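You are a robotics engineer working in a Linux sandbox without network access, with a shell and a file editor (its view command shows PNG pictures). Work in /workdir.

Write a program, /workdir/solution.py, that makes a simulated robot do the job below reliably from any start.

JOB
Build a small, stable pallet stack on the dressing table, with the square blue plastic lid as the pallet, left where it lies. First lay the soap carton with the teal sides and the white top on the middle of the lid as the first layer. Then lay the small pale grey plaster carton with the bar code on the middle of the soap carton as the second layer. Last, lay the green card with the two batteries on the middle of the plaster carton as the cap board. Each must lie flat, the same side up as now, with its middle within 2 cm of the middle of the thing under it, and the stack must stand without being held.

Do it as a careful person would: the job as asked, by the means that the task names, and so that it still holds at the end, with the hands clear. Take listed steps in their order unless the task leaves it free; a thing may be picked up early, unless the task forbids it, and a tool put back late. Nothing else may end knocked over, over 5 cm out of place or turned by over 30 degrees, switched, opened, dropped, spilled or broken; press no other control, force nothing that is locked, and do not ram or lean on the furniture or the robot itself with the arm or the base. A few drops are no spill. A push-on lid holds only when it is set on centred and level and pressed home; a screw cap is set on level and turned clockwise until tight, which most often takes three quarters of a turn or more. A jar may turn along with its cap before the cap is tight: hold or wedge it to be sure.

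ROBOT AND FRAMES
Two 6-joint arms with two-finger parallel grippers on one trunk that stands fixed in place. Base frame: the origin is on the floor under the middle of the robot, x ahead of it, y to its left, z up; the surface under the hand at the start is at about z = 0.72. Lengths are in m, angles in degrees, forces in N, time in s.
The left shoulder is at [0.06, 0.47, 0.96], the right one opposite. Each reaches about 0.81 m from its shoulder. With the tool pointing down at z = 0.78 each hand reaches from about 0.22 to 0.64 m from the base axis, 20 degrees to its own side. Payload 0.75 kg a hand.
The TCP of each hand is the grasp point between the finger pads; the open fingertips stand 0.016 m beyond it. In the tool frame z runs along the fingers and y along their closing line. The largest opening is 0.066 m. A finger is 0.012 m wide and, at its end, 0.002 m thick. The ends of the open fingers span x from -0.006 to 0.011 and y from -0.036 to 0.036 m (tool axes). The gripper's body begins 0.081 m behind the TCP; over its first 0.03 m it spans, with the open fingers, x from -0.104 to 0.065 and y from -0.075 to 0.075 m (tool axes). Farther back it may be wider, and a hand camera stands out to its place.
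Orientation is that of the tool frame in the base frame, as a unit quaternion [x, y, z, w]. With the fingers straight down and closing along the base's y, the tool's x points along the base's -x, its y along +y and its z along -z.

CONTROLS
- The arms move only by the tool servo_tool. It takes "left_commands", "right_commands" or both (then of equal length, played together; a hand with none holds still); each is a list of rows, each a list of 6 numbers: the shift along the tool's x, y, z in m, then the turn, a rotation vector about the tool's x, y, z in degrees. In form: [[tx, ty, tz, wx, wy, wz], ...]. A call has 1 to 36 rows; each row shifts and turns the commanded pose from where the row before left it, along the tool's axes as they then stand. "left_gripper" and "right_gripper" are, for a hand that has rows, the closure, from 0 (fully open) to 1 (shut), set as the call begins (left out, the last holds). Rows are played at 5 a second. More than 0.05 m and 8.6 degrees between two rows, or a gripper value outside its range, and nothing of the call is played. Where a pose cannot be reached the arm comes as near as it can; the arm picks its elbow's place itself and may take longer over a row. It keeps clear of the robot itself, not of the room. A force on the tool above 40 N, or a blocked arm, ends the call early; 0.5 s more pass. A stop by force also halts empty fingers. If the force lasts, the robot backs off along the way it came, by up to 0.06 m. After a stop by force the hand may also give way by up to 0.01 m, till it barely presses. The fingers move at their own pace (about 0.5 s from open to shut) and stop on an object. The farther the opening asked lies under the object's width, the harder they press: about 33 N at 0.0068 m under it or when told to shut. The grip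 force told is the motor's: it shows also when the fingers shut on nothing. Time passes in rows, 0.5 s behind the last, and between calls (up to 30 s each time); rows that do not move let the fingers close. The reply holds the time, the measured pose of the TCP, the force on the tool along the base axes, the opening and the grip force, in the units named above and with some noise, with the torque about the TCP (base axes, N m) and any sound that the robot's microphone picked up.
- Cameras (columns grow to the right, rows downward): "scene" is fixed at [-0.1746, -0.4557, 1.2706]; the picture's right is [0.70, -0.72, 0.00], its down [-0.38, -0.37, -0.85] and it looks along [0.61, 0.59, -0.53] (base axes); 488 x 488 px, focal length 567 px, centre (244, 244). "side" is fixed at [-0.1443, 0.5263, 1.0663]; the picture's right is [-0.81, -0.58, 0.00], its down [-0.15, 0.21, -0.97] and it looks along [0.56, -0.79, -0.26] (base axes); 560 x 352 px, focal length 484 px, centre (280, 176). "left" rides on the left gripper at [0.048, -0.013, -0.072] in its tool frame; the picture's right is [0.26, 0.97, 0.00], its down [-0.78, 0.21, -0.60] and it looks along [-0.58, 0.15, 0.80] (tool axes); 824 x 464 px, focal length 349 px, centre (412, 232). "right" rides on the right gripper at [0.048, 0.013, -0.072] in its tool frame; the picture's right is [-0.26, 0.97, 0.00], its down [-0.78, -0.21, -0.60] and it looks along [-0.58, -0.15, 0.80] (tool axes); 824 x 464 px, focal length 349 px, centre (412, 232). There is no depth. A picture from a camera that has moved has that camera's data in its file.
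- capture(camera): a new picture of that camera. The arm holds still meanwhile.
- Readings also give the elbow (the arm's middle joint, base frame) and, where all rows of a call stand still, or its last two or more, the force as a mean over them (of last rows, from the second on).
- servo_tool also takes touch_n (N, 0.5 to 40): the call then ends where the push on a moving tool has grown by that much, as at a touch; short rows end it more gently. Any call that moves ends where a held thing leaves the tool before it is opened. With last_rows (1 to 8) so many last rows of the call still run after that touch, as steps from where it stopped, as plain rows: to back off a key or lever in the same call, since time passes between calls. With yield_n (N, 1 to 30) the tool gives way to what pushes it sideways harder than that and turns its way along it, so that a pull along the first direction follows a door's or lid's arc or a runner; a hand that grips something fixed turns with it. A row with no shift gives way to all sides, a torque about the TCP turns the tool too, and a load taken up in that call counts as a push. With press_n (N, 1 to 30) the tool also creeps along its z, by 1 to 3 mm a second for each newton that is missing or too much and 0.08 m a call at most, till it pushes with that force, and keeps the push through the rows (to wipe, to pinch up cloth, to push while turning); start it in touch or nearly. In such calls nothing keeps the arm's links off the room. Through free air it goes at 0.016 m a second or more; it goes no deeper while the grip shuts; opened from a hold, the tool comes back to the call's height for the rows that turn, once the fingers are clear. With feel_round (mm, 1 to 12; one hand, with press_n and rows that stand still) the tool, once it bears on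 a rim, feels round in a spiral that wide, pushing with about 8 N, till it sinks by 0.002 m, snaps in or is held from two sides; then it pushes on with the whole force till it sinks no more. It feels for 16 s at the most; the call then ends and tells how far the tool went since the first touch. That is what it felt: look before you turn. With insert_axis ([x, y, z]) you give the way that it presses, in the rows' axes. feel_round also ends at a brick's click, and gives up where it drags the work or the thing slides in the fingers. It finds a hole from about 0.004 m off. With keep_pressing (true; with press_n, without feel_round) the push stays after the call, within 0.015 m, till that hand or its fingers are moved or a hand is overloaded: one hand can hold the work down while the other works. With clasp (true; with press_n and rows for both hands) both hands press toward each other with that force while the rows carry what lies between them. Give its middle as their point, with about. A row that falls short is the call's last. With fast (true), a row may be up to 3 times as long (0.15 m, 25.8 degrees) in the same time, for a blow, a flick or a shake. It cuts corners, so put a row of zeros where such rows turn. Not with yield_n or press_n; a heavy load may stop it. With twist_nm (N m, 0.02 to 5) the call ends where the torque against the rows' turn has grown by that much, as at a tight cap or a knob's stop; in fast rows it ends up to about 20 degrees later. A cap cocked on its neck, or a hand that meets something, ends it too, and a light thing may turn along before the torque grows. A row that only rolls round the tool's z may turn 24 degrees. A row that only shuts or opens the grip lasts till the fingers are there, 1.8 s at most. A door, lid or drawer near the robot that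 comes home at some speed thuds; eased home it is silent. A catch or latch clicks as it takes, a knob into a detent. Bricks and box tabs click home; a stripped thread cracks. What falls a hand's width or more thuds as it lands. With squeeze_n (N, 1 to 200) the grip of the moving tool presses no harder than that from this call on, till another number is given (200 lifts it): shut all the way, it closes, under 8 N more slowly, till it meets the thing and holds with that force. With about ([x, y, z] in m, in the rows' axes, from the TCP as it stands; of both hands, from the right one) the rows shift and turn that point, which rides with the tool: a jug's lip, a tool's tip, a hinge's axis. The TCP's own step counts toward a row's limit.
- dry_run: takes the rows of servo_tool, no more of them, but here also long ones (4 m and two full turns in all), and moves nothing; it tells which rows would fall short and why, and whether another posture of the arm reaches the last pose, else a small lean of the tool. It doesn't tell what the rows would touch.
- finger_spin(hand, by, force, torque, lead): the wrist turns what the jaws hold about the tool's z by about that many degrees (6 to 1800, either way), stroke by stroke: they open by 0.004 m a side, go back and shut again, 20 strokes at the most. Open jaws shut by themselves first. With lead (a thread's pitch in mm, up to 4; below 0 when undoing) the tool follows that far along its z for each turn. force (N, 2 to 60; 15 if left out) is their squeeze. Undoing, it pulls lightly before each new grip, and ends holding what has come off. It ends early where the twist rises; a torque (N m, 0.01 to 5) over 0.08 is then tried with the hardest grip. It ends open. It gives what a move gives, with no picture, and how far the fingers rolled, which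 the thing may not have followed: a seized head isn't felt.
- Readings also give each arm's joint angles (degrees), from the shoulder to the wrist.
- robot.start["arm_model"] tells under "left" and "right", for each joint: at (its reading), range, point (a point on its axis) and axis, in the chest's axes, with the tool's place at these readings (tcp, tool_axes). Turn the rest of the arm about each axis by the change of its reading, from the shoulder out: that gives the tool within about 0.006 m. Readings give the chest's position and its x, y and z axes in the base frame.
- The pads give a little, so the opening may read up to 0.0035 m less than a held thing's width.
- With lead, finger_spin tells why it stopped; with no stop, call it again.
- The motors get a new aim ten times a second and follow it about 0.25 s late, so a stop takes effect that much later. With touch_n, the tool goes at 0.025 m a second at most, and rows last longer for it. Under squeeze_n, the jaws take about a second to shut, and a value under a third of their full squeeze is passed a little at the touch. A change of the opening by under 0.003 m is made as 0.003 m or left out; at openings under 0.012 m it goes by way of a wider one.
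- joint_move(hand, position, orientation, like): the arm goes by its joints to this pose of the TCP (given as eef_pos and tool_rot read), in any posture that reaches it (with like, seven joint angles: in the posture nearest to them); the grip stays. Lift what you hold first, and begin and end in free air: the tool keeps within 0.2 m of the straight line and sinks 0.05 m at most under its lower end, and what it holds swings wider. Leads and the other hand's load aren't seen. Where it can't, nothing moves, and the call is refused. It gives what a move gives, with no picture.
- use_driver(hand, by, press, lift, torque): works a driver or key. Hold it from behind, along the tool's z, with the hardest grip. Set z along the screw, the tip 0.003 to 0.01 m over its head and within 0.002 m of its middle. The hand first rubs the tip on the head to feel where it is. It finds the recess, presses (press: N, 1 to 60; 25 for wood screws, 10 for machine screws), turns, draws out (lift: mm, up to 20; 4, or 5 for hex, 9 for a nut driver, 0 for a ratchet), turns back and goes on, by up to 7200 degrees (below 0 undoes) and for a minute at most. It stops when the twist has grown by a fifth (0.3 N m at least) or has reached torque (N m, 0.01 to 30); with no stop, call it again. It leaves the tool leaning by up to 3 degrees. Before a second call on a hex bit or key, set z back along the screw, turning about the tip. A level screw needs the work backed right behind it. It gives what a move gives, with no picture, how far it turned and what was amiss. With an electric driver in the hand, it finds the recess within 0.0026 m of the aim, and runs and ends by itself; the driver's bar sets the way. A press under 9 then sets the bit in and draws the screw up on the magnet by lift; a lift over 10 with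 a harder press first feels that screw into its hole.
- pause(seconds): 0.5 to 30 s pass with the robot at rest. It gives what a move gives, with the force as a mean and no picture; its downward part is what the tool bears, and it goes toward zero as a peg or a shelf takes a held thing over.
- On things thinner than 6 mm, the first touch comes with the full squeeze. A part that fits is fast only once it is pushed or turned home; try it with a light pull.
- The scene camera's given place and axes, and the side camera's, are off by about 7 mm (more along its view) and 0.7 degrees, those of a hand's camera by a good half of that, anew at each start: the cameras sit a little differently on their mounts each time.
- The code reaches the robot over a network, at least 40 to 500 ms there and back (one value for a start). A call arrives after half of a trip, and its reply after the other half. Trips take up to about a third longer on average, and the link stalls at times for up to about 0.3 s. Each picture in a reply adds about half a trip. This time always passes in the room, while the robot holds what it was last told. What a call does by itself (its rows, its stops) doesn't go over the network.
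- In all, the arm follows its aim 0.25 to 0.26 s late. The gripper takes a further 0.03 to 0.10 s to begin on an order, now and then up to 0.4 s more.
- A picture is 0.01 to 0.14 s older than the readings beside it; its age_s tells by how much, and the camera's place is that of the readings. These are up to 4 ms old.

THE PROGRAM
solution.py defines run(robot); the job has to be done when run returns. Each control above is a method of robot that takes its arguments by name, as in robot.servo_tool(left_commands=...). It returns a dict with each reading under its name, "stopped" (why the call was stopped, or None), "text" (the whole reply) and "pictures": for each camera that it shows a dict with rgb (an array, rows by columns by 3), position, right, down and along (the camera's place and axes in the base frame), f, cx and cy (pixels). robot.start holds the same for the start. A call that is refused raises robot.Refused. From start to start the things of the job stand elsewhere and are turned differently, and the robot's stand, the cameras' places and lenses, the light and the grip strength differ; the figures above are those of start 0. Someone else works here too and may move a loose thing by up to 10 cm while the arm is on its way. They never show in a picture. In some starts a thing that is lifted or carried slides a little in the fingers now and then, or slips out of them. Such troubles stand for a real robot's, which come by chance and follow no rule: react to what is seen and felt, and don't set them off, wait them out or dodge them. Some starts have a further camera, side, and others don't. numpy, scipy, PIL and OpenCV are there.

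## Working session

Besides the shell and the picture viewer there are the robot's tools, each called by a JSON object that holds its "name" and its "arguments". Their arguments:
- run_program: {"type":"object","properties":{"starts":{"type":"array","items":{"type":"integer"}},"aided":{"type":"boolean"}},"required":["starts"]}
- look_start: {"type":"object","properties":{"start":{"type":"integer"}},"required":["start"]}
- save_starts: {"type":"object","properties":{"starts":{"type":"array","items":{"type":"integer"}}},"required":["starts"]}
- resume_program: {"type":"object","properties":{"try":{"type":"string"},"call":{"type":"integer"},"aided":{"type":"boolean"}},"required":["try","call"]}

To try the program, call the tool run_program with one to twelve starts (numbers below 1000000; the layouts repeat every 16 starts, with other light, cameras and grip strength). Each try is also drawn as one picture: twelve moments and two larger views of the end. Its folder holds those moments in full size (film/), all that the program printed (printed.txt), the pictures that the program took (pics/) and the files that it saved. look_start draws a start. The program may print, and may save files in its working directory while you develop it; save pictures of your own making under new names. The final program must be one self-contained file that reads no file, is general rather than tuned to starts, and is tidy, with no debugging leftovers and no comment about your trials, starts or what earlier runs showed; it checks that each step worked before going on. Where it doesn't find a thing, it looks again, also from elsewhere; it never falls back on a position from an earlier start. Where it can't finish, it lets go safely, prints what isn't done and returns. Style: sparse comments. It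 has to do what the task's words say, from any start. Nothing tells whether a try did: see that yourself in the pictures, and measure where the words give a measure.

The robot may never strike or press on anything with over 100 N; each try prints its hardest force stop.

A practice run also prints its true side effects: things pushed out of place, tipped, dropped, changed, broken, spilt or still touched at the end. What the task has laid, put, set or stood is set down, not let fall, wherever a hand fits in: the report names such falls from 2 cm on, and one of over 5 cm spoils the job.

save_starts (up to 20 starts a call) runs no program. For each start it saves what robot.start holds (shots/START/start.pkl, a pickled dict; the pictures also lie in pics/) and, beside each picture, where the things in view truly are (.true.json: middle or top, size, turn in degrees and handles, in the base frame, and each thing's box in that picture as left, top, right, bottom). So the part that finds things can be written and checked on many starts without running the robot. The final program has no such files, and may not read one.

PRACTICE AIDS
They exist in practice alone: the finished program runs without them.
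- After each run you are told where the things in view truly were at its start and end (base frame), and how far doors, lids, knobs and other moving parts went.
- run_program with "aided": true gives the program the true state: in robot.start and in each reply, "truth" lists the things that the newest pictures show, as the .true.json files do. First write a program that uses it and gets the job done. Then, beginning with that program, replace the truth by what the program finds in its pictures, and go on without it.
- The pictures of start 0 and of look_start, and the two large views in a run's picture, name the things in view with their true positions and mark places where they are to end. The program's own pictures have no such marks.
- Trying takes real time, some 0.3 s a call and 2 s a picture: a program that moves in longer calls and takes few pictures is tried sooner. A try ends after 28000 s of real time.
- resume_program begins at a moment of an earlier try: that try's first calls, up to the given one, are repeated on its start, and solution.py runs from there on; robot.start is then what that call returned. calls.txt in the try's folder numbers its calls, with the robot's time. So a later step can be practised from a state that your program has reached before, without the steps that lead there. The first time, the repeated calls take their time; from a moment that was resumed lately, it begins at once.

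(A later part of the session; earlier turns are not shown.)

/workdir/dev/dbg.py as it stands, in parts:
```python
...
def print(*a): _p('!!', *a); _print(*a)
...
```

{"name": "run_program", "arguments": {"starts": [1,2,3,4,5,6,7,8], "aided": true}}

```text
start 1: the program ran to its end; ended at 215 s after 105 calls; force stops 0; side effects: none; picture: runs/007_start1/film.png
truly, at the start (base frame, m): soap box middle [0.409, 0.123, 0.737], turned -90.0 degrees; food box lid middle [0.387, -0.037, 0.724], turned -104.0 degrees; plaster box middle [0.537, 0.081, 0.729], turned 25.0 degrees; battery pack middle [0.411, -0.294, 0.728], turned 0.0 degrees; toner cap middle [0.638, -0.166, 0.844], turned -40.0 degrees; toner bottle middle [0.638, -0.166, 0.79], turned -40.0 degrees; eye cream jar lid middle [0.656, -0.213, 0.762], turned -90.0 degrees; coral lip tint cap middle [0.65, -0.087, 0.804], turned -78.0 degrees; sun cream tube middle [0.662, -0.131, 0.779], turned 105.0 degrees; eye cream jar middle [0.656, -0.213, 0.745], turned -90.0 degrees; powder brush middle [0.623, 0.083, 0.732], turned -32.0 degrees; violet perfume cap middle [0.69, -0.163, 0.788], turned -40.0 degrees; powder compact lid middle [0.664, -0.287, 0.739], turned to -0.0 degrees (shut 0.0, open 110.0); baby oil cap middle [0.724, -0.217, 0.837], turned -82.0 degrees; coral lip tint middle [0.65, -0.087, 0.758], turned -78.0 degrees; powder compact middle [0.664, -0.287, 0.729], turned -90.0 degrees
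truly, at the end (base frame, m): soap box middle [0.387, -0.036, 0.746], turned -59.0 degrees; food box lid middle [0.388, -0.038, 0.724], turned -104.0 degrees; plaster box middle [0.387, -0.036, 0.773], turned -59.0 degrees; battery pack middle [0.387, -0.038, 0.79], turned 120.0 degrees; lip tint cap middle [0.383, -0.629, 0.803], turned -65.0 degrees; lip tint middle [0.383, -0.629, 0.757], turned -65.0 degrees; television power button middle [0.581, -0.53, 0.759], slid to -0.0 (shut 0.0, open 0.002); cotton pad box middle [0.542, -0.599, 0.775], turned -90.0 degrees; toner cap middle [0.638, -0.166, 0.844], turned -40.0 degrees; face wash tube middle [0.362, -0.72, 0.782], turned 140.0 degrees; plastic basket middle [0.41, -0.717, 0.774], turned -103.0 degrees; cloudy pouch middle [0.65, -0.425, 0.726]; toner bottle middle [0.638, -0.166, 0.79], turned -40.0 degrees; eye cream jar lid middle [0.656, -0.213, 0.762], turned -90.0 degrees; powder compact lid middle [0.664, -0.287, 0.739], turned to -0.0 degrees (shut 0.0, open 110.0); powder compact middle [0.664, -0.287, 0.729], turned -90.0 degrees
truly, parts that move: powder compact lid turns from 0 (shut) to 110 (open) degrees: -0 at the start, -0 to -0 on the way, -0 at the end; hair dryer switch slides from 0 (shut) to 14 (open) mm: -0 at the start, -0 to -0 on the way, -0 at the end; television power button slides from 0 (shut) to 2 (open) mm: -0 at the start, -0 to -0 on the way, -0 at the end
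Done: the soap, the plaster and the card are stacked on the lid.
calls 105 real 226s

start 2: the program ran to its end; ended at 289 s after 162 calls; force stops 0; side effects: none; picture: runs/007_start2/film.png
truly, at the start (base frame, m): soap box middle [0.433, 0.11, 0.737], turned -90.0 degrees; food box lid middle [0.327, -0.167, 0.724], turned 74.0 degrees; plaster box middle [0.433, -0.019, 0.729], turned -83.0 degrees; battery pack middle [0.484, -0.315, 0.728], turned 0.0 degrees; toner cap middle [0.588, -0.216, 0.844], turned -40.0 degrees; toner bottle middle [0.588, -0.216, 0.79], turned -40.0 degrees; coral lip tint cap middle [0.6, -0.137, 0.804], turned -78.0 degrees; eye cream jar lid middle [0.606, -0.263, 0.762], turned -90.0 degrees; sun cream tube middle [0.612, -0.181, 0.779], turned 105.0 degrees; violet perfume cap middle [0.64, -0.213, 0.788], turned -40.0 degrees; eye cream jar middle [0.606, -0.263, 0.745], turned -90.0 degrees; baby oil cap middle [0.674, -0.267, 0.837], turned -82.0 degrees; coral lip tint middle [0.6, -0.137, 0.758], turned -78.0 degrees; powder compact lid middle [0.613, -0.337, 0.739], turned to -0.0 degrees (shut 0.0, open 110.0); sun cream tube cap middle [0.612, -0.181, 0.733], turned 105.0 degrees; violet perfume middle [0.64, -0.213, 0.759], turned -40.0 degrees
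truly, at the end (base frame, m): soap box middle [0.326, -0.165, 0.746], turned -61.0 degrees; food box lid middle [0.328, -0.166, 0.724], turned 74.0 degrees; plaster box middle [0.32, -0.167, 0.773], turned -63.0 degrees; battery pack middle [0.324, -0.175, 0.79], turned 117.0 degrees; toner cap middle [0.588, -0.216, 0.844], turned -40.0 degrees; lip tint cap middle [0.333, -0.679, 0.803], turned -65.0 degrees; toner bottle middle [0.588, -0.216, 0.79], turned -40.0 degrees; eye cream jar lid middle [0.606, -0.263, 0.762], turned -90.0 degrees; television power button middle [0.531, -0.58, 0.759], slid to -0.0 (shut 0.0, open 0.002); powder compact lid middle [0.613, -0.337, 0.739], turned to -0.0 degrees (shut 0.0, open 110.0); eye cream jar middle [0.606, -0.263, 0.745], turned -90.0 degrees; powder compact middle [0.614, -0.337, 0.729], turned -90.0 degrees; cotton pad box middle [0.492, -0.649, 0.775], turned -90.0 degrees; cloudy pouch middle [0.6, -0.475, 0.726]; baby oil cap middle [0.674, -0.267, 0.837], turned -82.0 degrees; coral lip tint cap middle [0.6, -0.137, 0.804], turned -78.0 degrees
truly, parts that move: powder compact lid turns from 0 (shut) to 110 (open) degrees: -0 at the start, -0 to -0 on the way, -0 at the end; top chest drawer slides from 0 (shut) to 328 (open) mm: 0 at the start, 0 to 0 on the way, 0 at the end; hair dryer switch slides from 0 (shut) to 14 (open) mm: -0 at the start, -0 to -0 on the way, -0 at the end; middle chest drawer slides from 0 (shut) to 328 (open) mm: 0 at the start, 0 to 0 on the way, 0 at the end; channel down button slides from 0 (shut) to 2 (open) mm: -0 at the start, -0 to -0 on the way, -0 at the end; television power button slides from 0 (shut) to 2 (open) mm: -0 at the start, -0 to -0 on the way, -0 at the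 end
Setback: the hand did not get there.
Setback: the plaster is not where it was.
Setback: the hand did not get there.
Done: the soap, the plaster and the card are stacked on the lid.
calls 162 real 312s

start 3: the program ran to its end; ended at 311 s after 176 calls; force stops 0; side effects: none; picture: runs/007_start3/film.png
truly, at the start (base frame, m): soap box middle [0.308, 0.164, 0.737], turned -90.0 degrees; food box lid middle [0.415, -0.173, 0.724], turned 53.0 degrees; plaster box middle [0.463, 0.052, 0.729], turned 150.0 degrees; battery pack middle [0.347, -0.344, 0.728], turned 0.0 degrees; toner cap middle [0.588, -0.166, 0.844], turned -40.0 degrees; toner bottle middle [0.588, -0.166, 0.79], turned -40.0 degrees; eye cream jar lid middle [0.606, -0.213, 0.762], turned -90.0 degrees; baby oil cap middle [0.674, -0.217, 0.837], turned -82.0 degrees; coral lip tint cap middle [0.6, -0.087, 0.804], turned -78.0 degrees; violet perfume cap middle [0.64, -0.163, 0.788], turned -40.0 degrees; sun cream tube middle [0.612, -0.131, 0.779], turned 105.0 degrees; eye cream jar middle [0.606, -0.213, 0.745], turned -90.0 degrees; powder compact lid middle [0.614, -0.287, 0.739], turned to -0.0 degrees (shut 0.0, open 110.0); serum cap middle [0.657, -0.093, 0.81], turned -160.0 degrees; powder compact middle [0.614, -0.287, 0.729], turned -90.0 degrees; violet perfume middle [0.64, -0.163, 0.759], turned -40.0 degrees
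truly, at the end (base frame, m): soap box middle [0.416, -0.172, 0.746], turned -82.0 degrees; food box lid middle [0.415, -0.173, 0.724], turned 53.0 degrees; plaster box middle [0.417, -0.172, 0.773], turned 98.0 degrees; battery pack middle [0.421, -0.175, 0.79], turned 99.0 degrees; lip tint cap middle [0.333, -0.629, 0.803], turned -65.0 degrees; television power button middle [0.531, -0.53, 0.759], slid to -0.0 (shut 0.0, open 0.002); toner cap middle [0.588, -0.166, 0.844], turned -40.0 degrees; cotton pad box middle [0.493, -0.599, 0.775], turned -90.0 degrees; cloudy pouch middle [0.6, -0.425, 0.726]; toner bottle middle [0.588, -0.166, 0.79], turned -40.0 degrees; eye cream jar lid middle [0.606, -0.213, 0.762], turned -90.0 degrees; powder compact lid middle [0.614, -0.287, 0.739], turned to -0.0 degrees (shut 0.0, open 110.0); powder compact middle [0.614, -0.287, 0.729], turned -90.0 degrees; eye cream jar middle [0.606, -0.213, 0.745], turned -90.0 degrees; face wash tube middle [0.312, -0.72, 0.782], turned 140.0 degrees; emery board middle [0.632, -0.339, 0.725], turned 0.0 degrees
truly, parts that move: powder compact lid turns from 0 (shut) to 110 (open) degrees: -0 at the start, -0 to -0 on the way, -0 at the end; television power button slides from 0 (shut) to 2 (open) mm: -0 at the start, -0 to -0 on the way, -0 at the end; top chest drawer slides from 0 (shut) to 328 (open) mm: 0 at the start, 0 to 0 on the way, 0 at the end
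Setback: the hand did not get there.
Done: the soap, the plaster and the card are stacked on the lid.
calls 176 real 327s

start 4: the program ran to its end; ended at 208 s after 103 calls; force stops 0; side effects: none; picture: runs/007_start4/film.png
truly, at the start (base frame, m): soap box middle [0.327, 0.247, 0.737], turned -90.0 degrees; food box lid middle [0.376, -0.063, 0.724], turned -90.0 degrees; plaster box middle [0.464, 0.052, 0.729], turned -50.0 degrees; battery pack middle [0.446, -0.158, 0.728], turned 0.0 degrees; toner cap middle [0.588, -0.116, 0.844], turned -40.0 degrees; hair dryer middle [0.708, 0.393, 0.754], turned 90.0 degrees; toner bottle middle [0.588, -0.116, 0.79], turned -40.0 degrees; coral lip tint cap middle [0.6, -0.037, 0.804], turned -78.0 degrees; hair dryer switch middle [0.726, 0.34, 0.769], slid to -0.0 (shut 0.0, open 0.014); sun cream tube middle [0.612, -0.081, 0.779], turned 105.0 degrees; eye cream jar lid middle [0.606, -0.163, 0.762], turned -90.0 degrees; powder brush middle [0.573, 0.133, 0.732], turned -32.0 degrees; coral lip tint middle [0.6, -0.037, 0.758], turned -78.0 degrees; violet perfume cap middle [0.64, -0.113, 0.788], turned -40.0 degrees; eye cream jar middle [0.606, -0.163, 0.745], turned -90.0 degrees; serum cap middle [0.657, -0.043, 0.81], turned -160.0 degrees
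truly, at the end (base frame, m): soap box middle [0.378, -0.069, 0.746], turned 135.0 degrees; food box lid middle [0.376, -0.063, 0.724], turned -90.0 degrees; plaster box middle [0.378, -0.065, 0.773], turned -45.0 degrees; battery pack middle [0.373, -0.058, 0.79], turned -44.0 degrees; lip tint cap middle [0.333, -0.579, 0.803], turned -65.0 degrees; cotton pad box middle [0.492, -0.549, 0.775], turned -90.0 degrees; television power button middle [0.531, -0.48, 0.759], slid to -0.0 (shut 0.0, open 0.002); face wash tube middle [0.312, -0.67, 0.782], turned 140.0 degrees; plastic basket middle [0.36, -0.667, 0.774], turned -103.0 degrees; cloudy pouch middle [0.6, -0.375, 0.726]; day cream tube middle [0.306, -0.703, 0.78], turned 161.0 degrees; toner cap middle [0.588, -0.116, 0.844], turned -40.0 degrees; face mask box middle [0.381, -0.679, 0.74], turned -103.0 degrees; powder compact lid middle [0.614, -0.237, 0.739], turned to -0.0 degrees (shut 0.0, open 110.0); face mist bottle button middle [0.38, -0.749, 0.848], slid to -0.0 (shut 0.0, open 0.005); face mist bottle cap middle [0.38, -0.749, 0.843], turned 30.0 degrees
truly, parts that move: hair dryer switch slides from 0 (shut) to 14 (open) mm: -0 at the start, -0 to -0 on the way, -0 at the end; television power button slides from 0 (shut) to 2 (open) mm: -0 at the start, -0 to -0 on the way, -0 at the end; top chest drawer slides from 0 (shut) to 328 (open) mm: 0 at the start, 0 to 0 on the way, 0 at the end; powder compact lid turns from 0 (shut) to 110 (open) degrees: -0 at the start, -0 to -0 on the way, -0 at the end; face mist bottle button slides from 0 (shut) to 5 (open) mm: -0 at the start, -0 to -0 on the way, -0 at the end
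Done: the soap, the plaster and the card are stacked on the lid.
calls 103 real 222s

start 5: the program ran to its end; ended at 397 s after 131 calls; force stops 0; side effects: soap box tipped; soap box on the floor; red block was pushed out of place; soap box was dropped, not set down; picture: runs/007_start5/film.png
truly, at the start (base frame, m): soap box middle [0.302, 0.117, 0.737], turned -90.0 degrees; food box lid middle [0.333, -0.126, 0.724], turned -145.0 degrees; plaster box middle [0.441, 0.047, 0.729], turned 95.0 degrees; battery pack middle [0.381, -0.271, 0.728], turned 0.0 degrees; toner cap middle [0.588, -0.216, 0.844], turned -40.0 degrees; coral lip tint cap middle [0.6, -0.137, 0.804], turned -78.0 degrees; toner bottle middle [0.588, -0.216, 0.79], turned -40.0 degrees; sun cream tube middle [0.612, -0.181, 0.779], turned 105.0 degrees; coral lip tint middle [0.6, -0.137, 0.758], turned -78.0 degrees; powder brush middle [0.573, 0.033, 0.732], turned -32.0 degrees; serum cap middle [0.657, -0.143, 0.81], turned -160.0 degrees; violet perfume cap middle [0.64, -0.213, 0.788], turned -40.0 degrees; eye cream jar lid middle [0.606, -0.263, 0.762], turned -90.0 degrees; sun cream tube cap middle [0.612, -0.181, 0.733], turned 105.0 degrees; baby oil cap middle [0.674, -0.267, 0.837], turned -82.0 degrees; eye cream jar middle [0.606, -0.263, 0.745], turned -90.0 degrees
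truly, at the end (base frame, m): food box lid middle [0.333, -0.126, 0.724], turned -145.0 degrees; plaster box middle [0.441, 0.047, 0.729], turned 95.0 degrees; battery pack middle [0.381, -0.271, 0.728], turned 0.0 degrees; toner cap middle [0.588, -0.216, 0.844], turned -40.0 degrees; toner bottle middle [0.588, -0.216, 0.79], turned -40.0 degrees; television power button middle [0.531, -0.58, 0.759], slid to -0.0 (shut 0.0, open 0.002); eye cream jar lid middle [0.606, -0.263, 0.762], turned -90.0 degrees; powder compact lid middle [0.614, -0.337, 0.739], turned to -0.0 degrees (shut 0.0, open 110.0); cotton pad box middle [0.493, -0.649, 0.775], turned -90.0 degrees; eye cream jar middle [0.606, -0.263, 0.745], turned -90.0 degrees; powder compact middle [0.614, -0.337, 0.729], turned -90.0 degrees; cloudy pouch middle [0.6, -0.475, 0.726]; baby oil cap middle [0.674, -0.267, 0.837], turned -82.0 degrees; sun cream tube middle [0.612, -0.181, 0.779], turned 105.0 degrees; coral lip tint cap middle [0.6, -0.137, 0.804], turned -78.0 degrees; emery board middle [0.632, -0.389, 0.725], turned 0.0 degrees
truly, parts that move: powder compact lid turns from 0 (shut) to 110 (open) degrees: -0 at the start, -0 to -0 on the way, -0 at the end; top chest drawer slides from 0 (shut) to 328 (open) mm: 0 at the start, 0 to 0 on the way, 0 at the end; middle chest drawer slides from 0 (shut) to 328 (open) mm: 0 at the start, 0 to 0 on the way, 0 at the end; channel down button slides from 0 (shut) to 2 (open) mm: -0 at the start, -0 to -0 on the way, -0 at the end; hair dryer switch slides from 0 (shut) to 14 (open) mm: -0 at the start, -0 to -0 on the way, -0 at the end; channel up button slides from 0 (shut) to 2 (open) mm: -0 at the start, -0 to -0 on the way, -0 at the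 end; standby button slides from 0 (shut) to 2 (open) mm: -0 at the start, -0 to -0 on the way, -0 at the end; television power button slides from 0 (shut) to 2 (open) mm: -0 at the start, -0 to -0 on the way, -0 at the end
Setback: the hand did not get there.
Setback: the hand did not get there.
Setback: the hand did not get there.
Setback: the soap slipped out.
Not done, because the soap could not be found. Not known to be in place: soap, plaster, card.
calls 131 real 386s

start 6: the program ran to its end; ended at 352 s after 174 calls; force stops 0; side effects: none; picture: runs/007_start6/film.png
truly, at the start (base frame, m): soap box middle [0.425, 0.165, 0.737], turned -90.0 degrees; food box lid middle [0.396, -0.133, 0.724], turned -125.0 degrees; plaster box middle [0.505, 0.06, 0.729], turned 69.0 degrees; battery pack middle [0.374, -0.272, 0.728], turned 0.0 degrees; toner cap middle [0.588, -0.166, 0.844], turned -40.0 degrees; coral lip tint cap middle [0.6, -0.087, 0.804], turned -78.0 degrees; toner bottle middle [0.588, -0.166, 0.79], turned -40.0 degrees; sun cream tube middle [0.612, -0.131, 0.779], turned 105.0 degrees; coral lip tint middle [0.6, -0.087, 0.758], turned -78.0 degrees; powder brush middle [0.573, 0.083, 0.732], turned -32.0 degrees; eye cream jar lid middle [0.606, -0.213, 0.762], turned -90.0 degrees; violet perfume cap middle [0.64, -0.163, 0.788], turned -40.0 degrees; serum cap middle [0.657, -0.093, 0.81], turned -160.0 degrees; sun cream tube cap middle [0.612, -0.131, 0.733], turned 105.0 degrees; eye cream jar middle [0.606, -0.213, 0.745], turned -90.0 degrees; baby oil cap middle [0.674, -0.217, 0.837], turned -82.0 degrees
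truly, at the end (base frame, m): soap box middle [0.394, -0.131, 0.746], turned -170.0 degrees; food box lid middle [0.396, -0.133, 0.724], turned -125.0 degrees; plaster box middle [0.393, -0.127, 0.773], turned 10.0 degrees; battery pack middle [0.387, -0.127, 0.79], turned 10.0 degrees; television power button middle [0.531, -0.53, 0.759], slid to -0.0 (shut 0.0, open 0.002); cotton pad box middle [0.492, -0.599, 0.775], turned -90.0 degrees; toner cap middle [0.588, -0.166, 0.844], turned -40.0 degrees; cloudy pouch middle [0.6, -0.425, 0.726]; powder compact lid middle [0.614, -0.287, 0.739], turned to -0.0 degrees (shut 0.0, open 110.0); toner bottle middle [0.588, -0.166, 0.79], turned -40.0 degrees; eye cream jar lid middle [0.606, -0.213, 0.762], turned -90.0 degrees; powder compact middle [0.614, -0.287, 0.729], turned -90.0 degrees; eye cream jar middle [0.606, -0.213, 0.745], turned -90.0 degrees; emery board middle [0.632, -0.339, 0.725], turned 0.0 degrees; plastic basket middle [0.36, -0.717, 0.774], turned -103.0 degrees; baby oil cap middle [0.674, -0.217, 0.837], turned -82.0 degrees
truly, parts that move: television power button slides from 0 (shut) to 2 (open) mm: -0 at the start, -0 to -0 on the way, -0 at the end; powder compact lid turns from 0 (shut) to 110 (open) degrees: -0 at the start, -0 to -0 on the way, -0 at the end; top chest drawer slides from 0 (shut) to 328 (open) mm: 0 at the start, 0 to 0 on the way, 0 at the end; hair dryer switch slides from 0 (shut) to 14 (open) mm: -0 at the start, -0 to -0 on the way, -0 at the end; middle chest drawer slides from 0 (shut) to 328 (open) mm: 0 at the start, 0 to 0 on the way, 0 at the end; hair mist bottle button slides from 0 (shut) to 5 (open) mm: -0 at the start, -0 to -0 on the way, -0 at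 the end
Setback: the soap is not where it was.
Done: the soap, the plaster and the card are stacked on the lid.
calls 174 real 366s

start 7: the program ran to its end; ended at 347 s after 190 calls; force stops 0; side effects: none; picture: runs/007_start7/film.png
truly, at the start (base frame, m): soap box middle [0.398, 0.148, 0.737], turned -90.0 degrees; food box lid middle [0.389, -0.137, 0.724], turned -19.0 degrees; plaster box middle [0.43, 0.014, 0.729], turned -46.0 degrees; battery pack middle [0.458, -0.263, 0.728], turned 0.0 degrees; toner cap middle [0.588, -0.166, 0.844], turned -40.0 degrees; toner bottle middle [0.588, -0.166, 0.79], turned -40.0 degrees; coral lip tint cap middle [0.6, -0.087, 0.804], turned -78.0 degrees; eye cream jar lid middle [0.606, -0.213, 0.762], turned -90.0 degrees; sun cream tube middle [0.612, -0.131, 0.779], turned 105.0 degrees; violet perfume cap middle [0.64, -0.163, 0.788], turned -40.0 degrees; baby oil cap middle [0.674, -0.217, 0.837], turned -82.0 degrees; eye cream jar middle [0.606, -0.213, 0.745], turned -90.0 degrees; coral lip tint middle [0.6, -0.087, 0.758], turned -78.0 degrees; powder brush middle [0.573, 0.083, 0.732], turned -32.0 degrees; serum cap middle [0.657, -0.093, 0.81], turned -160.0 degrees; sun cream tube cap middle [0.612, -0.131, 0.733], turned 105.0 degrees
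truly, at the end (base frame, m): soap box middle [0.386, -0.139, 0.746], turned -64.0 degrees; food box lid middle [0.39, -0.135, 0.724], turned -20.0 degrees; plaster box middle [0.384, -0.145, 0.773], turned -64.0 degrees; battery pack middle [0.383, -0.134, 0.79], turned -65.0 degrees; lip tint cap middle [0.333, -0.629, 0.803], turned -65.0 degrees; lip tint middle [0.333, -0.629, 0.757], turned -65.0 degrees; television power button middle [0.531, -0.53, 0.759], slid to -0.0 (shut 0.0, open 0.002); cotton pad box middle [0.492, -0.599, 0.775], turned -90.0 degrees; toner cap middle [0.588, -0.166, 0.844], turned -40.0 degrees; cloudy pouch middle [0.6, -0.425, 0.726]; toner bottle middle [0.588, -0.166, 0.79], turned -40.0 degrees; eye cream jar lid middle [0.606, -0.213, 0.762], turned -90.0 degrees; powder compact lid middle [0.614, -0.287, 0.739], turned to -0.0 degrees (shut 0.0, open 110.0); powder compact middle [0.614, -0.287, 0.729], turned -90.0 degrees; eye cream jar middle [0.606, -0.213, 0.745], turned -90.0 degrees; face wash tube middle [0.312, -0.72, 0.782], turned 140.0 degrees
truly, parts that move: television power button slides from 0 (shut) to 2 (open) mm: -0 at the start, -0 to -0 on the way, -0 at the end; powder compact lid turns from 0 (shut) to 110 (open) degrees: -0 at the start, -0 to -0 on the way, -0 at the end; top chest drawer slides from 0 (shut) to 328 (open) mm: 0 at the start, 0 to 0 on the way, 0 at the end; hair dryer switch slides from 0 (shut) to 14 (open) mm: -0 at the start, -0 to -0 on the way, -0 at the end; middle chest drawer slides from 0 (shut) to 328 (open) mm: 0 at the start, 0 to 0 on the way, 0 at the end
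Setback: the card slipped out.
Done: the soap, the plaster and the card are stacked on the lid.
calls 190 real 360s

start 8: the program ran to its end; ended at 307 s after 163 calls; force stops 0; side effects: none; picture: runs/007_start8/film.png
truly, at the start (base frame, m): soap box middle [0.407, 0.146, 0.737], turned -90.0 degrees; food box lid middle [0.458, -0.132, 0.724], turned -121.0 degrees; plaster box middle [0.47, 0.028, 0.729], turned 121.0 degrees; battery pack middle [0.388, -0.335, 0.728], turned 0.0 degrees; toner cap middle [0.588, -0.166, 0.844], turned -40.0 degrees; toner bottle middle [0.588, -0.166, 0.79], turned -40.0 degrees; coral lip tint cap middle [0.6, -0.087, 0.804], turned -78.0 degrees; eye cream jar lid middle [0.606, -0.213, 0.762], turned -90.0 degrees; baby oil cap middle [0.674, -0.217, 0.837], turned -82.0 degrees; sun cream tube middle [0.612, -0.131, 0.779], turned 105.0 degrees; violet perfume cap middle [0.64, -0.163, 0.788], turned -40.0 degrees; eye cream jar middle [0.606, -0.213, 0.745], turned -90.0 degrees; powder brush middle [0.573, 0.083, 0.732], turned -32.0 degrees; serum cap middle [0.657, -0.093, 0.81], turned -160.0 degrees; powder compact lid middle [0.614, -0.287, 0.739], turned to -0.0 degrees (shut 0.0, open 110.0); coral lip tint middle [0.6, -0.087, 0.758], turned -78.0 degrees
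truly, at the end (base frame, m): soap box middle [0.461, -0.135, 0.746], turned -91.0 degrees; food box lid middle [0.459, -0.132, 0.724], turned -121.0 degrees; plaster box middle [0.463, -0.135, 0.773], turned 90.0 degrees; battery pack middle [0.465, -0.139, 0.79], turned 90.0 degrees; cotton pad box middle [0.493, -0.599, 0.775], turned -90.0 degrees; toner cap middle [0.588, -0.166, 0.844], turned -40.0 degrees; cloudy pouch middle [0.6, -0.425, 0.726]; powder compact lid middle [0.614, -0.287, 0.739], turned to -0.0 degrees (shut 0.0, open 110.0); eye cream jar lid middle [0.606, -0.213, 0.762], turned -90.0 degrees; face wash tube middle [0.312, -0.72, 0.782], turned 140.0 degrees; toner bottle middle [0.588, -0.166, 0.79], turned -40.0 degrees; powder compact middle [0.614, -0.287, 0.729], turned -90.0 degrees; plastic basket middle [0.36, -0.717, 0.774], turned -103.0 degrees; emery board middle [0.632, -0.339, 0.725], turned 0.0 degrees; eye cream jar middle [0.606, -0.213, 0.745], turned -90.0 degrees; baby oil cap middle [0.674, -0.217, 0.837], turned -82.0 degrees
truly, parts that move: powder compact lid turns from 0 (shut) to 110 (open) degrees: -0 at the start, -0 to -0 on the way, -0 at the end; television power button slides from 0 (shut) to 2 (open) mm: -0 at the start, -0 to -0 on the way, -0 at the end; hair dryer switch slides from 0 (shut) to 14 (open) mm: -0 at the start, -0 to -0 on the way, -0 at the end
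Setback: the plaster is not where it was.
Done: the soap, the plaster and the card are stacked on the lid.
calls 163 real 327s
```

View /workdir/runs/007_start5/film.png

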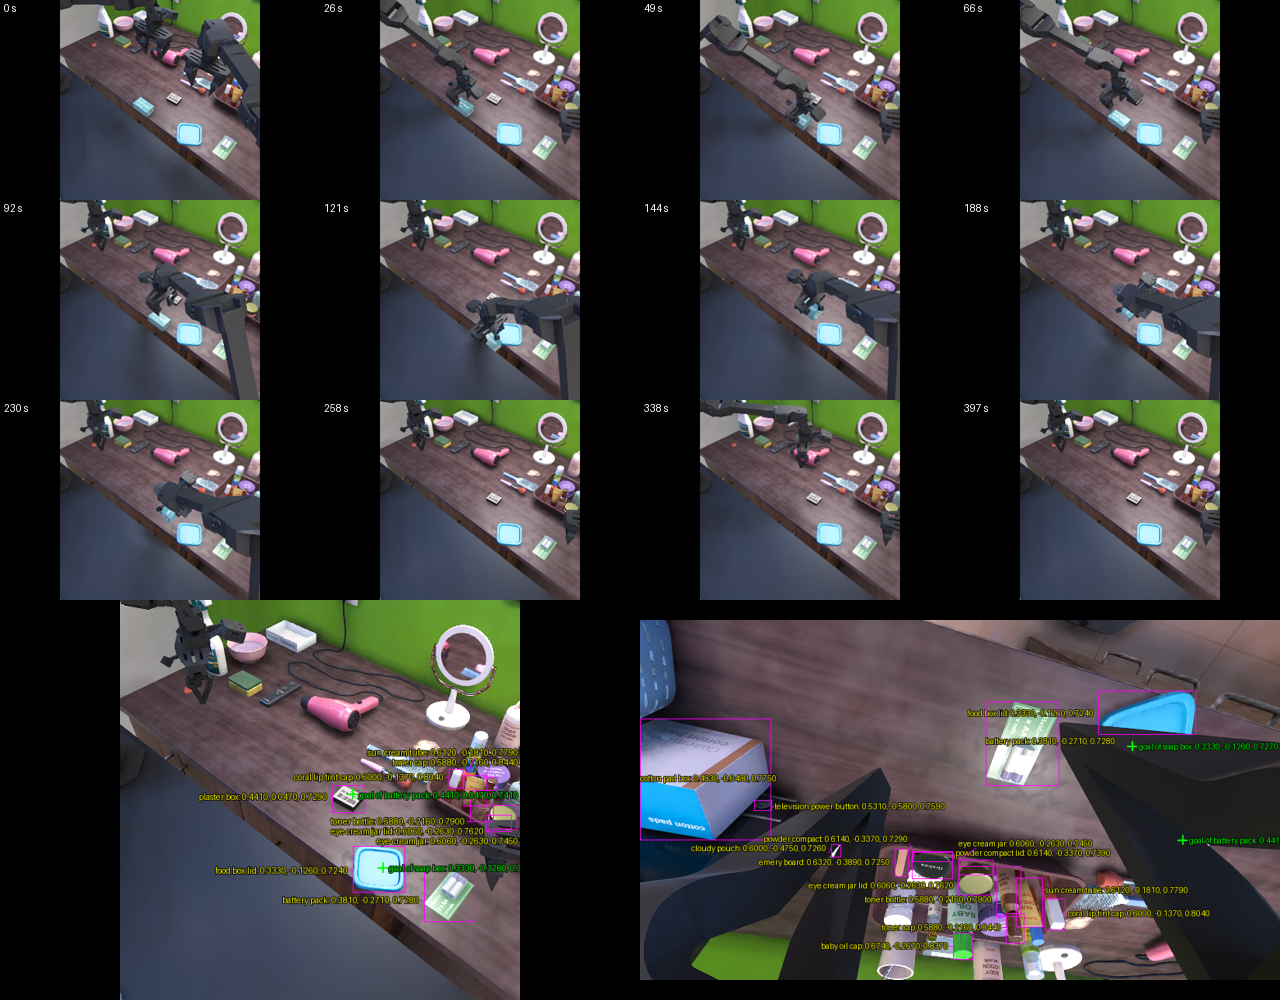

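```bash
cd /workdir; head -130 runs/007_start5/notes.txt | cut -c1-170
```

```text
  0 surv           sc |-           |-           |-           |-          
  0 surv           si |-           |-           |-           |-          
  0 surv           le |-           |-           |-           |-          
  0 surv           ri |-           |-           |-           |-          
     find lid scene True [ 334. -117.  720.]
     find soap scene True [301. 126. 720.]
     find plaster scene False 
     find card scene True [ 380. -260.  720.]
     find plaster side True [444.  45. 720.]
PICK soap -> lid left [180.   0.   0.] cost 0.0 0.3s
          2 mv pick4.park.trav    n14 err [-1.5 -1.2  2.8] F16 gap 65.9
          4 mv pick5.trav         n20 err [0.3 1.  1.7] F4 gap 65.9
  5 pick8          le |+0.97/1.0 |+1.04/1.0   0  0 -1 |-   0  1 -1 |+0.92/0.8   0  1 -1
          6 mv pick10.sett        n5 err [-0.8  1.5 -1.9] F17 gap 65.9
          7 mv pick10.sett        n1 err [ 0.6 -4.   4.4] F11 gap 65.9
          8 mv pick10.sett        n1 err [ 0.4 -2.5  2. ] F6 gap 65.9
          9 mv pick10.sett        n1 err [-0.5  1.  -0.3] F7 gap 65.9
 10 pick11         le |+0.99/1.0 |+1.01/0.8   0 -1 -0 |-  -0  0 -1 |-   0  1 -1
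         11 mv pick13.sett        n4 err [0.4 0.9 0.1] F5 gap 65.9
 12 pick14         le |+1.00/0.3 |+0.74/0.8   0 -1 -0 |-  -0  0 -1 |-   0  1 -1
         14 mv pick21             n3 err [0.1 0.2 0.3] F18 gap 51.8
 15 put_3          le |+0.92/0.5 |H+0.80/0.7   2 -1 -1 |-  -0  0 -1 |-   0  1 -1 hold [-1.2  0.7  6. ] 2
PLACE lid None (array([296.,  16., 720.]), np.float64(89.99999999999999))
         16 mv put_18.trav        n8 err [ 0.6  2.6 -4.9] F23 gap 51.8
         17 mv put_19.sett        n1 err [-1.   1.3 -4.6] F11 gap 51.8
         18 mv put_19.sett        n1 err [0.5 0.  0.1] F14 gap 51.8
 19 put_21         le |+1.13/0.7 |H+0.74/0.8   1  0 -2 |+1.01/0.3  -0  1 -1 |-   1  1 -1 hold [-1.4  1.   6.6] 3
         20 mv put_25.sett        n1 err [ 1.2 -1.6  2.5] F5 gap 51.8
         21 mv put_25.sett        n1 err [ 0.9  0.2 -2.5] F15 gap 51.8
         22 mv put_25.sett        n1 err [0.6 0.7 0.6] F11 gap 51.8
         23 mv put_26.lowe        n1 err [ 0.1 -1.3  1.7] F9 gap 51.8
         24 mv put_26.lowe        n1 err [-0.7  0.6  0.3] F15 gap 51.8
         25 mv put_26.lowe        n1 err [-0.4  0.3  1.4] F15 gap 51.8
         26 mv put_26.lowe        n1 err [-0.8  0.4  2.1] F18 gap 51.8
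         27 mv put_26.lowe        n1 err [-0.4 -0.5  4.8] F13 gap 51.8
 28 put_27         le |+0.96/0.4 |H+0.73/0.7   1 -1 -1 |-  -0  1 -1 |-   1  1 -1 hold [-0.6  0.6  5.5] 5
         31 mv put_28.let_5       n6 err [ 0.3 -2.5  1.8] F9 gap 65.9
         32 mv put_30.trav        n6 err [-0.3 -1.3  7.4] F25 gap 65.9
 33 put_31         le |+1.14/1.0 |+1.01/1.0  -1  0 -0 |+1.02/1.0  -0  1 -1 |+0.87/1.0   1  1 -1
PICK soap -> lid right [0. 0. 0.] cost 0.0 0.3s
         35 mv pick4.park.trav    n20 err [ 1.  -1.5  4.1] F15 gap 65.9
         37 mv pick5.trav         n22 err [ 2.  -0.1  0.3] F23 gap 65.9
 38 pick8          ri |- |+1.03/1.0  -1 -0 -0 |+0.94/0.4   0  1 -1 |-   1  1 -1
         39 mv pick10.sett        n5 err [-1.6 -1.7  0.1] F23 gap 65.9
         40 mv pick10.sett        n1 err [-0.4  2.5 -0.4] F6 gap 65.9
         41 mv pick10.sett        n1 err [ 2.8  0.4 -0.4] F3 gap 65.9
         42 mv pick10.sett        n1 err [ 2.1 -0.5 -2. ] F18 gap 65.9
 43 pick11         ri |- |+1.00/0.8  -1 -0 -0 |+0.90/0.4   0  1 -1 |-   1  1 -1
         44 mv pick13.sett        n4 err [-1.7 -1.9 -1.5] F11 gap 65.9
         45 mv pick13.sett        n1 err [-0.5 -0.1 -2.1] F15 gap 65.9
         46 mv pick13.sett        n1 err [-0.7 -1.9 -2.8] F23 gap 65.9
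         47 mv pick13.sett        n1 err [ 0.7 -0.2  0.6] F6 gap 65.9
 48 pick14         ri |- |+0.97/0.7  -1 -0 -0 |-   0  1 -1 |-   1  1 -1
         50 mv pick21             n3 err [-0.1  0.6 -2.3] F24 gap 51.8
 51 put_3          ri |- |H+0.94/0.7  -2 -0 -1 |+0.96/0.4   0  1 -1 |-   1  1 -1 hold [ 2.3 -0.2 10. ] 0
PLACE lid 45 
         52 mv put_12.trav        n11 err [15.5 28.   3.5] F19 gap 51.8
 53 put_13         ri |+1.10/0.3 |H+0.88/0.6  -1 -0 -1 |-   0  1 -1 |-   1  1 -1 hold [ 3.2 -0.2 14.6] 1
         54 mv put_18.trav        n8 err [-103.7   27.2   -2.2] F17 gap 51.8
         55 mv put_19.sett        n9 err [-103.8   27.1   -2.1] F17 gap 51.8
         56 mv put_19.sett        n9 err [-103.9   27.1   -2. ] F16 gap 51.8
         57 mv put_19.sett        n9 err [-104.2   27.1   -1.8] F16 gap 51.8
         58 mv put_19.sett        n9 err [-104.2   27.1   -1.7] F15 gap 51.8
!! Setback: the hand did not get there.
         59 mv reco               n1 err [24.7 28.7 81. ] F16 gap 51.8
 60 put_3          ri |- |H+0.85/0.6  -2  1 -2 |-   0  1 -1 |-   1  1 -1 hold [ 2.7 -0.2 14.4] 0
PLACE lid 45 
         61 mv put_12.trav        n8 err [-20.8  70.4  74.1] F21 gap 51.8
 62 put_13         ri |- |H+1.03/0.6  -3  2 -2 |+1.00/0.7   0  1 -1 |-   1  1 -1 hold [ 2.6 -0.2 14.4] -1
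     find lid right False 
 63 put_15         sc |+1.02/0.4 |H-  -2  1 -1 |-   0  1 -1 |-   0  1 -1 hold [ 2.6 -0.2 14.4] -1
         64 mv put_18.trav        n11 err [-30.5 104.1 100.1] F18 gap 52.6
         65 mv put_19.sett        n13 err [-29.7  87.4  86.9] F4 gap 52.6
         66 mv put_19.sett        n11 err [-36.1  88.5  84.5] F5 gap 52.6
         67 mv put_19.sett        n11 err [-36.   86.5  81.9] F13 gap 52.6
         68 mv put_19.sett        n11 err [-36.9  86.5  81.3] F17 gap 52.6
!! Setback: the hand did not get there.
         69 mv reco               n1 err [15.3 24.5 97.5] F9 gap 52.6
 70 put_3          ri |- |H+1.02/0.7  -2 -0 -1 |-   0  1 -1 |-   0  1 -1 hold [ 5.2 -0.3 14.4] -20
PLACE lid 315 
         72 mv put_12.trav        n23 err [-59.5  78.1 108.9] F23 gap 51.8
 73 put_13         ri |+1.01/0.6 |H+0.81/0.7  -6  7 -1 |-   0  1 -1 |-   0  1 -1 hold [ 8.7 -0.4 21.4] -20
         75 mv put_18.trav        n15 err [-32.5  95.5  87.4] F19 gap 51.8
         76 mv put_19.sett        n12 err [-34.3  84.8  79.7] F17 gap 51.8
         77 mv put_19.sett        n11 err [-33.9  86.1  81.8] F7 gap 51.8
         78 mv put_19.sett        n11 err [-33.8  85.4  81.6] F8 gap 51.8
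         79 mv put_19.sett        n11 err [-31.9  86.   81. ] F6 gap 51.8
!! Setback: the hand did not get there.
         80 mv reco               n1 err [13.  22.7 94.2] F9 gap 51.8
 81 put_3          ri |+1.13/0.2 |H+0.90/0.6  -7  6 -0 |-   0  1 -1 |-   0  1 -1 hold [ 9.1 -0.2 21.2] -20
PLACE lid 315 
         82 mv put_12.trav        n10 err [-57.7  76.9 107.3] F23 gap 51.8
 83 put_13         ri |+1.01/0.7 |H+0.86/0.6  -7  8 -1 |-   0  1 -1 |-0.71/0.3   0  1 -1 hold [10.2 -0.1 23.2] -20
         85 mv put_18.trav        n15 err [-33.4  87.4  81.7] F20 gap 51.8
         86 mv put_19.sett        n11 err [-33.8  84.8  78.9] F15 gap 51.8
         87 mv put_19.sett        n11 err [-33.9  84.3  79.7] F16 gap 51.8
         88 mv put_19.sett        n11 err [-33.3  84.8  80.7] F9 gap 51.8
   STOP put_19.sett stopped in row 9 (right hand): the held thing left the tool; the commanded pose is now the measured one
         89 mv put_19.sett        n11 err [-79.3 130.5 135.7] F2 gap 26.3
!! Setback: the soap slipped out.
         90 mv reco               n5 err [ -3.7  -9.3 -18.9] F9 gap 0.0
         92 mv reco               n1 err [0.  0.4 0.6] F9 gap 65.9
 93 reco           ri |+1.09/0.6 |-  18871711 |+0.97/1.0  -0  1 -1 |+0.81/0.4   1 -0 -1
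     find soap right False 
 94 loca           sc |+1.05/0.6 |x0.12/0.7  18871711 |-  -0  1 -1 |-   0 -0 -1
     find soap scene False 
 95 loca           si |+0.97/1.0 |x0.11/1.0  18871710 |+1.05/1.0   1  1 -1 |+0.81/1.0   1  0 -1
     find soap side False 
         97 mv loca.park.trav     n21 err [ 0.2 -1.3  3.5] F10 gap 65.9
 98 loca           sc |+1.09/1.0 |x0.09/1.0  18871710 |+0.99/1.0   0  1 -2 |+0.97/1.0   1  0 -1
     find soap scene False 
 99 loca           si |+0.97/1.0 |x0.11/1.0  18872710 |+1.05/1.0   1  2 -2 |+0.83/1.0   1  1 -1
     find soap side False 
        101 mv loca.trav          n16 err [-0.3  4.5 -4. ] F22 gap 65.9
102 loca           le |+1.13/0.5 |-0.04/0.3  18871710 |+1.02/1.0   1  1 -2 |-   1  0 -1
     find soap left False 
        104 mv loca.park.trav     n16 err [-0.1 -1.6 -0.2] F14 gap 65.9
        106 mv loca.trav          n17 err [10.3 -7.6 -9. ] F18 gap 65.9
107 loca           ri |+1.18/1.0 |-  18871710 |-   1  1 -2 |+1.04/0.6   0  0 -1
     find soap right False 
        109 mv loca.park.trav     n16 err [-6.   1.3 -7.3] F15 gap 65.9
        110 mv loca.trav          n9 err [-1.2  0.9 -0.2] F12 gap 65.9
111 loca           le |- |-  18871710 |-   1  1 -2 |-   0  0 -1
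     find soap left False 
        112 mv loca.park.trav     n8 err [-1.1  1.2 -0.5] F12 gap 65.9
        113 mv loca.trav          n8 err [-2.6 -1.3  0.2] F14 gap 65.9
114 loca           ri |+1.11/0.6 |-  18871710 |-   1  1 -2 |+1.06/1.0   0  0 -1
     find soap right False 
        115 mv loca.park.trav     n8 err [-1.5 -0.5  0.2] F13 gap 65.9
        117 mv loca.trav          n16 err [-0.7 -0.8 -3.2] F25 gap 65.9
```

```bash
cd /workdir; cat > dev/calls.py <<'E'
import pickle,sys,numpy as np
np.set_printoptions(precision=3,suppress=True,linewidth=200)
L=pickle.load(open(f'runs/{sys.argv[1]}/log.pkl','rb'))
C=[e for e in L if e[0] in('servo','capture')]
for i in map(int,sys.argv[2:]):
    k,kw,r=C[i-1]
    if k!='servo': print(i,k,kw); continue
    h='left' if 'left_commands' in kw else 'right'
    rows=np.array(kw[h+'_commands'])
    print(i,h,len(rows),'rows',{a:b for a,b in kw.items() if 'commands' not in a},'t',r['time'],'pos',r[h+'_eef_pos'],'q',r[h+'_joint angles'], 'F',r[h+'_force'])
    print('   ',' | '.join(l for l in r['text'].split('\n') if not any(l.startswith(p) for p in('left_','right_','chest','time')))[:600])
E
python3 dev/calls.py 007_start5 50 52 54 55 59 61 64; python3 -c "
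import pickle
d=pickle.load(open('shots/5/start.pkl','rb'));print(d['arm_model']['right'])"
```

```text
50 right 3 rows {} t 108.4 pos [0.2953, 0.0159, 0.7617] q [64.3, 51.3, 0.0, 66.4, -0.3, 61.4, -29.0] F [10.2, 19.1, -10.4]
    right joints allow a turn about the tool's z of: [200.0, -140.0]
52 right 30 rows {} t 115.1 pos [0.2302, -0.094, 0.7766] q [65.8, 29.6, 0.0, 106.2, -0.3, 43.2, -19.0] F [7.9, 14.9, -8.7]
    right hand out of reach, approached as far as the arm can: row 25 (row 25: the arm would meet the robot's body; short by 0.005 m and 0.0 degrees) | right joints allow a turn about the tool's z of: [0.0, -10.0]
54 right 18 rows {} t 116.8 pos [0.23, -0.0942, 0.7768] q [65.8, 29.5, 0.0, 106.3, -0.3, 43.2, -19.0] F [6.8, 13.0, -8.1]
    right hand out of reach, approached as far as the arm can: row 1 (row 1: the arm would meet the robot's body; short by 0.015 m and 4.0 degrees) | right joints allow a turn about the tool's z of: [0.0, -10.0]
55 right 21 rows {} t 117.9 pos [0.2299, -0.0943, 0.7769] q [65.8, 29.5, 0.0, 106.3, -0.3, 43.2, -19.0] F [6.5, 12.5, -8.7]
    right hand out of reach, approached as far as the arm can: row 1 (row 1: the arm would meet the robot's body; short by 0.012 m and 0.0 degrees) | right joints allow a turn about the tool's z of: [0.0, -10.0]
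59 right 4 rows {} t 122.9 pos [0.2542, -0.0656, 0.8633] q [66.1, 17.8, 0.0, 107.3, -6.1, 39.2, -14.1] F [7.2, 12.9, -6.8]
    right joints allow a turn about the tool's z of: [190.0, -160.0]
61 right 23 rows {} t 126.1 pos [0.1928, -0.0517, 0.853] q [75.2, 17.3, 0.0, 111.0, -10.7, 35.7, -11.0] F [16.7, 12.9, 3.5]
    right hand out of reach, approached as far as the arm can: row 8 (row 8: the arm would meet the robot's body; short by 0.005 m and 1.0 degrees) | right joints allow a turn about the tool's z of: [80.0, 0.0]
64 right 33 rows {} t 135.1 pos [0.3022, -0.0178, 0.8787] q [61.7, 25.3, 0.0, 92.2, 0.6, 43.7, -32.2] F [-9.6, -15.3, -1.2]
    right joints allow a turn about the tool's z of: [200.0, -140.0]
{'at': [51.35, 13.82, 0.0, 79.77, -0.04, 87.12, 51.23], 'range': [[-175.0, 175.0], [-104.0, 70.0], [0.0, 0.0], [2.0, 178.0], [-175.0, 175.0], [-105.0, 126.0], [-175.0, 175.0]], 'point': [[0.06, -0.47, -0.048], [0.06, -0.47, 0.0], [0.06, -0.47, 0.0], [0.1409, -0.3689, 0.2771], [0.2655, -0.213, 0.2646], [0.3279, -0.135, 0.2583], [0.3271, -0.1361, 0.1535]], 'axis': [[0.0, 0.0, 1.0], [-0.781, 0.6245, 0.0], [0.0, 0.0, 0.0], [-0.781, 0.6245, 0.0], [0.6233, 0.7795, -0.0627], [-0.781, 0.6245, -0.0007], [-0.0073, -0.0102, -0.9999]], 'slides': [False, False, False, False, False, False, False], 'tcp': [0.3265, -0.1371, 0.0586], 'tool_axes': [[-1.0, -0.0014, 0.0065], [-0.0014, 0.9999, -0.0102], [-0.0065, -0.0102, -0.9999]]}
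```

```bash
cd /workdir; cat > dev/short.py <<'E'
import pickle,sys,glob,numpy as np
for d in sorted(glob.glob(f'runs/{sys.argv[1]}*/log.pkl')):
    L=pickle.load(open(d,'rb'))
    C=[e for e in L if e[0] in('servo','capture')]
    for i,(k,kw,r) in enumerate(C):
        if k!='servo': continue
        h='left' if 'left_commands' in kw else 'right'
        t=[l for l in r['text'].split('\n') if not any(l.startswith(p) for p in('left_','right_','chest','time','left joints allow','right joints allow')) and l.strip()]
        if t: print(d.split('/')[1],i+1,h,r[h+'_eef_pos'],' | '.join(t)[:230].replace('hand out of reach, approached as far as the arm can',''))
E
python3 dev/short.py 007 | grep -v start5
```

```text
007_start7 147 right [0.4137, -0.2244, 0.8245] stopped in row 18 (right hand): the held thing left the tool; the commanded pose is now the measured one
```

```bash
cd /workdir; for s in 2 3; do echo == $s; grep -B7 -A4 '!! Set' runs/007_start$s/notes.txt | cut -c1-170; done
```

```text
== 2
         33 mv pick10.sett        n5 err [-1.  -2.9 -4.5] F23 gap 65.9
         34 mv pick10.sett        n1 err [-0.   1.6  0.7] F10 gap 65.9
 35 pick11         ri |- |+1.01/0.8  -0  0  0 |-  -0 -0 -1 |-   0 -0 -1
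         36 mv pick13.sett        n4 err [ 0.1 -1.9 -3.5] F27 gap 65.9
         37 mv pick13.sett        n1 err [ 0.6 -0.1 -2.2] F4 gap 65.9
         38 mv pick13.sett        n1 err [ 0.7  0.1 -1.9] F18 gap 65.9
         39 mv pick13.sett        n1 err [-1.  -1.4 -5.5] F31 gap 65.9
!! Setback: the hand did not get there.
         40 mv reco               n10 err [1.2 3.7 2.9] F23 gap 65.9
 41 reco           ri |- |+1.04/0.8  -0  0  0 |-  -0 -0 -1 |-   0 -0 -1
PICK soap -> lid right [  0. -29.   0.] cost 0.6 0.3s
         42 mv pick5.trav         n4 err [-0.7 -1.4  0. ] F5 gap 65.9
--
         71 mv pick5.trav         n11 err [-0.2 -1.3 -5.9] F22 gap 65.7
 72 pick8          ri |- |-  -0  1 -1 |+1.05/1.0   1 -0 -1 |-   0 -1 -1
         73 mv pick10.sett        n5 err [ 1.1 -3.4  0.3] F23 gap 65.7
         74 mv pick10.sett        n1 err [1.  2.9 0. ] F4 gap 65.7
         75 mv pick10.sett        n1 err [-1.1  1.  -0.4] F18 gap 65.7
 76 pick11         ri |- |-  -0  1 -1 |x0.05/0.9  80 39 -1 |-   0 -1 -1
     find plaster right False 
!! Setback: the plaster is not where it was.
         77 mv reco               n5 err [-0.5 -0.9 -6.8] F15 gap 65.7
 78 reco           ri |- |-  -0  1 -1 |x0.08/1.0  80 39 -1 |-   0 -1 -1
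     find plaster right False 
 79 loca           sc |- |-  -0  1 -1 |x0.16/0.9  80 38 -1 |+0.91/1.0   0 -1 -1
--
         84 mv pick10.sett        n1 err [1.  2.1 1.4] F17 gap 65.7
         85 mv pick10.sett        n1 err [2.1 1.2 0.4] F5 gap 65.7
 86 pick11         ri |- |-  -0  1 -1 |+0.97/1.0   1 -0 -0 |-   0 -1 -1
         87 mv pick13.sett        n3 err [ 1.3 -1.2  1.6] F7 gap 65.7
         88 mv pick13.sett        n1 err [-0.7 -2.  -2.2] F20 gap 65.5
         89 mv pick13.sett        n1 err [-2.1  1.4 -0.8] F8 gap 65.7
         90 mv pick13.sett        n1 err [2.7 2.4 5.1] F13 gap 65.7
!! Setback: the hand did not get there.
         91 mv reco               n8 err [ 0.1 -0.9 -1.4] F9 gap 65.7
 92 reco           ri |- |-  -0  1 -1 |+1.00/1.0   1 -0 -0 |-   0 -1 -1
PICK plaster -> soap right [0. 0. 0.] cost 0.0 0.5s
         93 mv pick5.trav         n4 err [ 1.2  2.7 -0.4] F6 gap 65.7
== 3
         34 mv pick10.sett        n5 err [ 1.8 -3.2 -0.9] F26 gap 65.9
         35 mv pick10.sett        n1 err [0.1 0.4 0.2] F11 gap 65.9
 36 pick11         ri |- |+1.05/0.7   0 -1 -0 |+1.01/0.3   1 -1 -1 |-   0  1 -1
         37 mv pick13.sett        n4 err [-0.7  1.5  0.3] F8 gap 65.9
         38 mv pick13.sett        n1 err [-1.6  0.2 -3.1] F13 gap 65.9
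         39 mv pick13.sett        n1 err [-0.4 -2.1 -4.5] F22 gap 65.9
         40 mv pick13.sett        n1 err [-1.1 -3.7 -6. ] F29 gap 65.9
!! Setback: the hand did not get there.
         41 mv reco               n10 err [-0.   0.6 -2.9] F8 gap 65.9
 42 reco           ri |- |+1.00/0.8   0 -1 -0 |+1.01/0.4   1 -1 -1 |-   0  1 -1
PICK soap -> lid right [  0. -10.   0.] cost 0.0 0.3s
         43 mv pick5.trav         n5 err [-2.3  1.6  3.5] F24 gap 65.9
```

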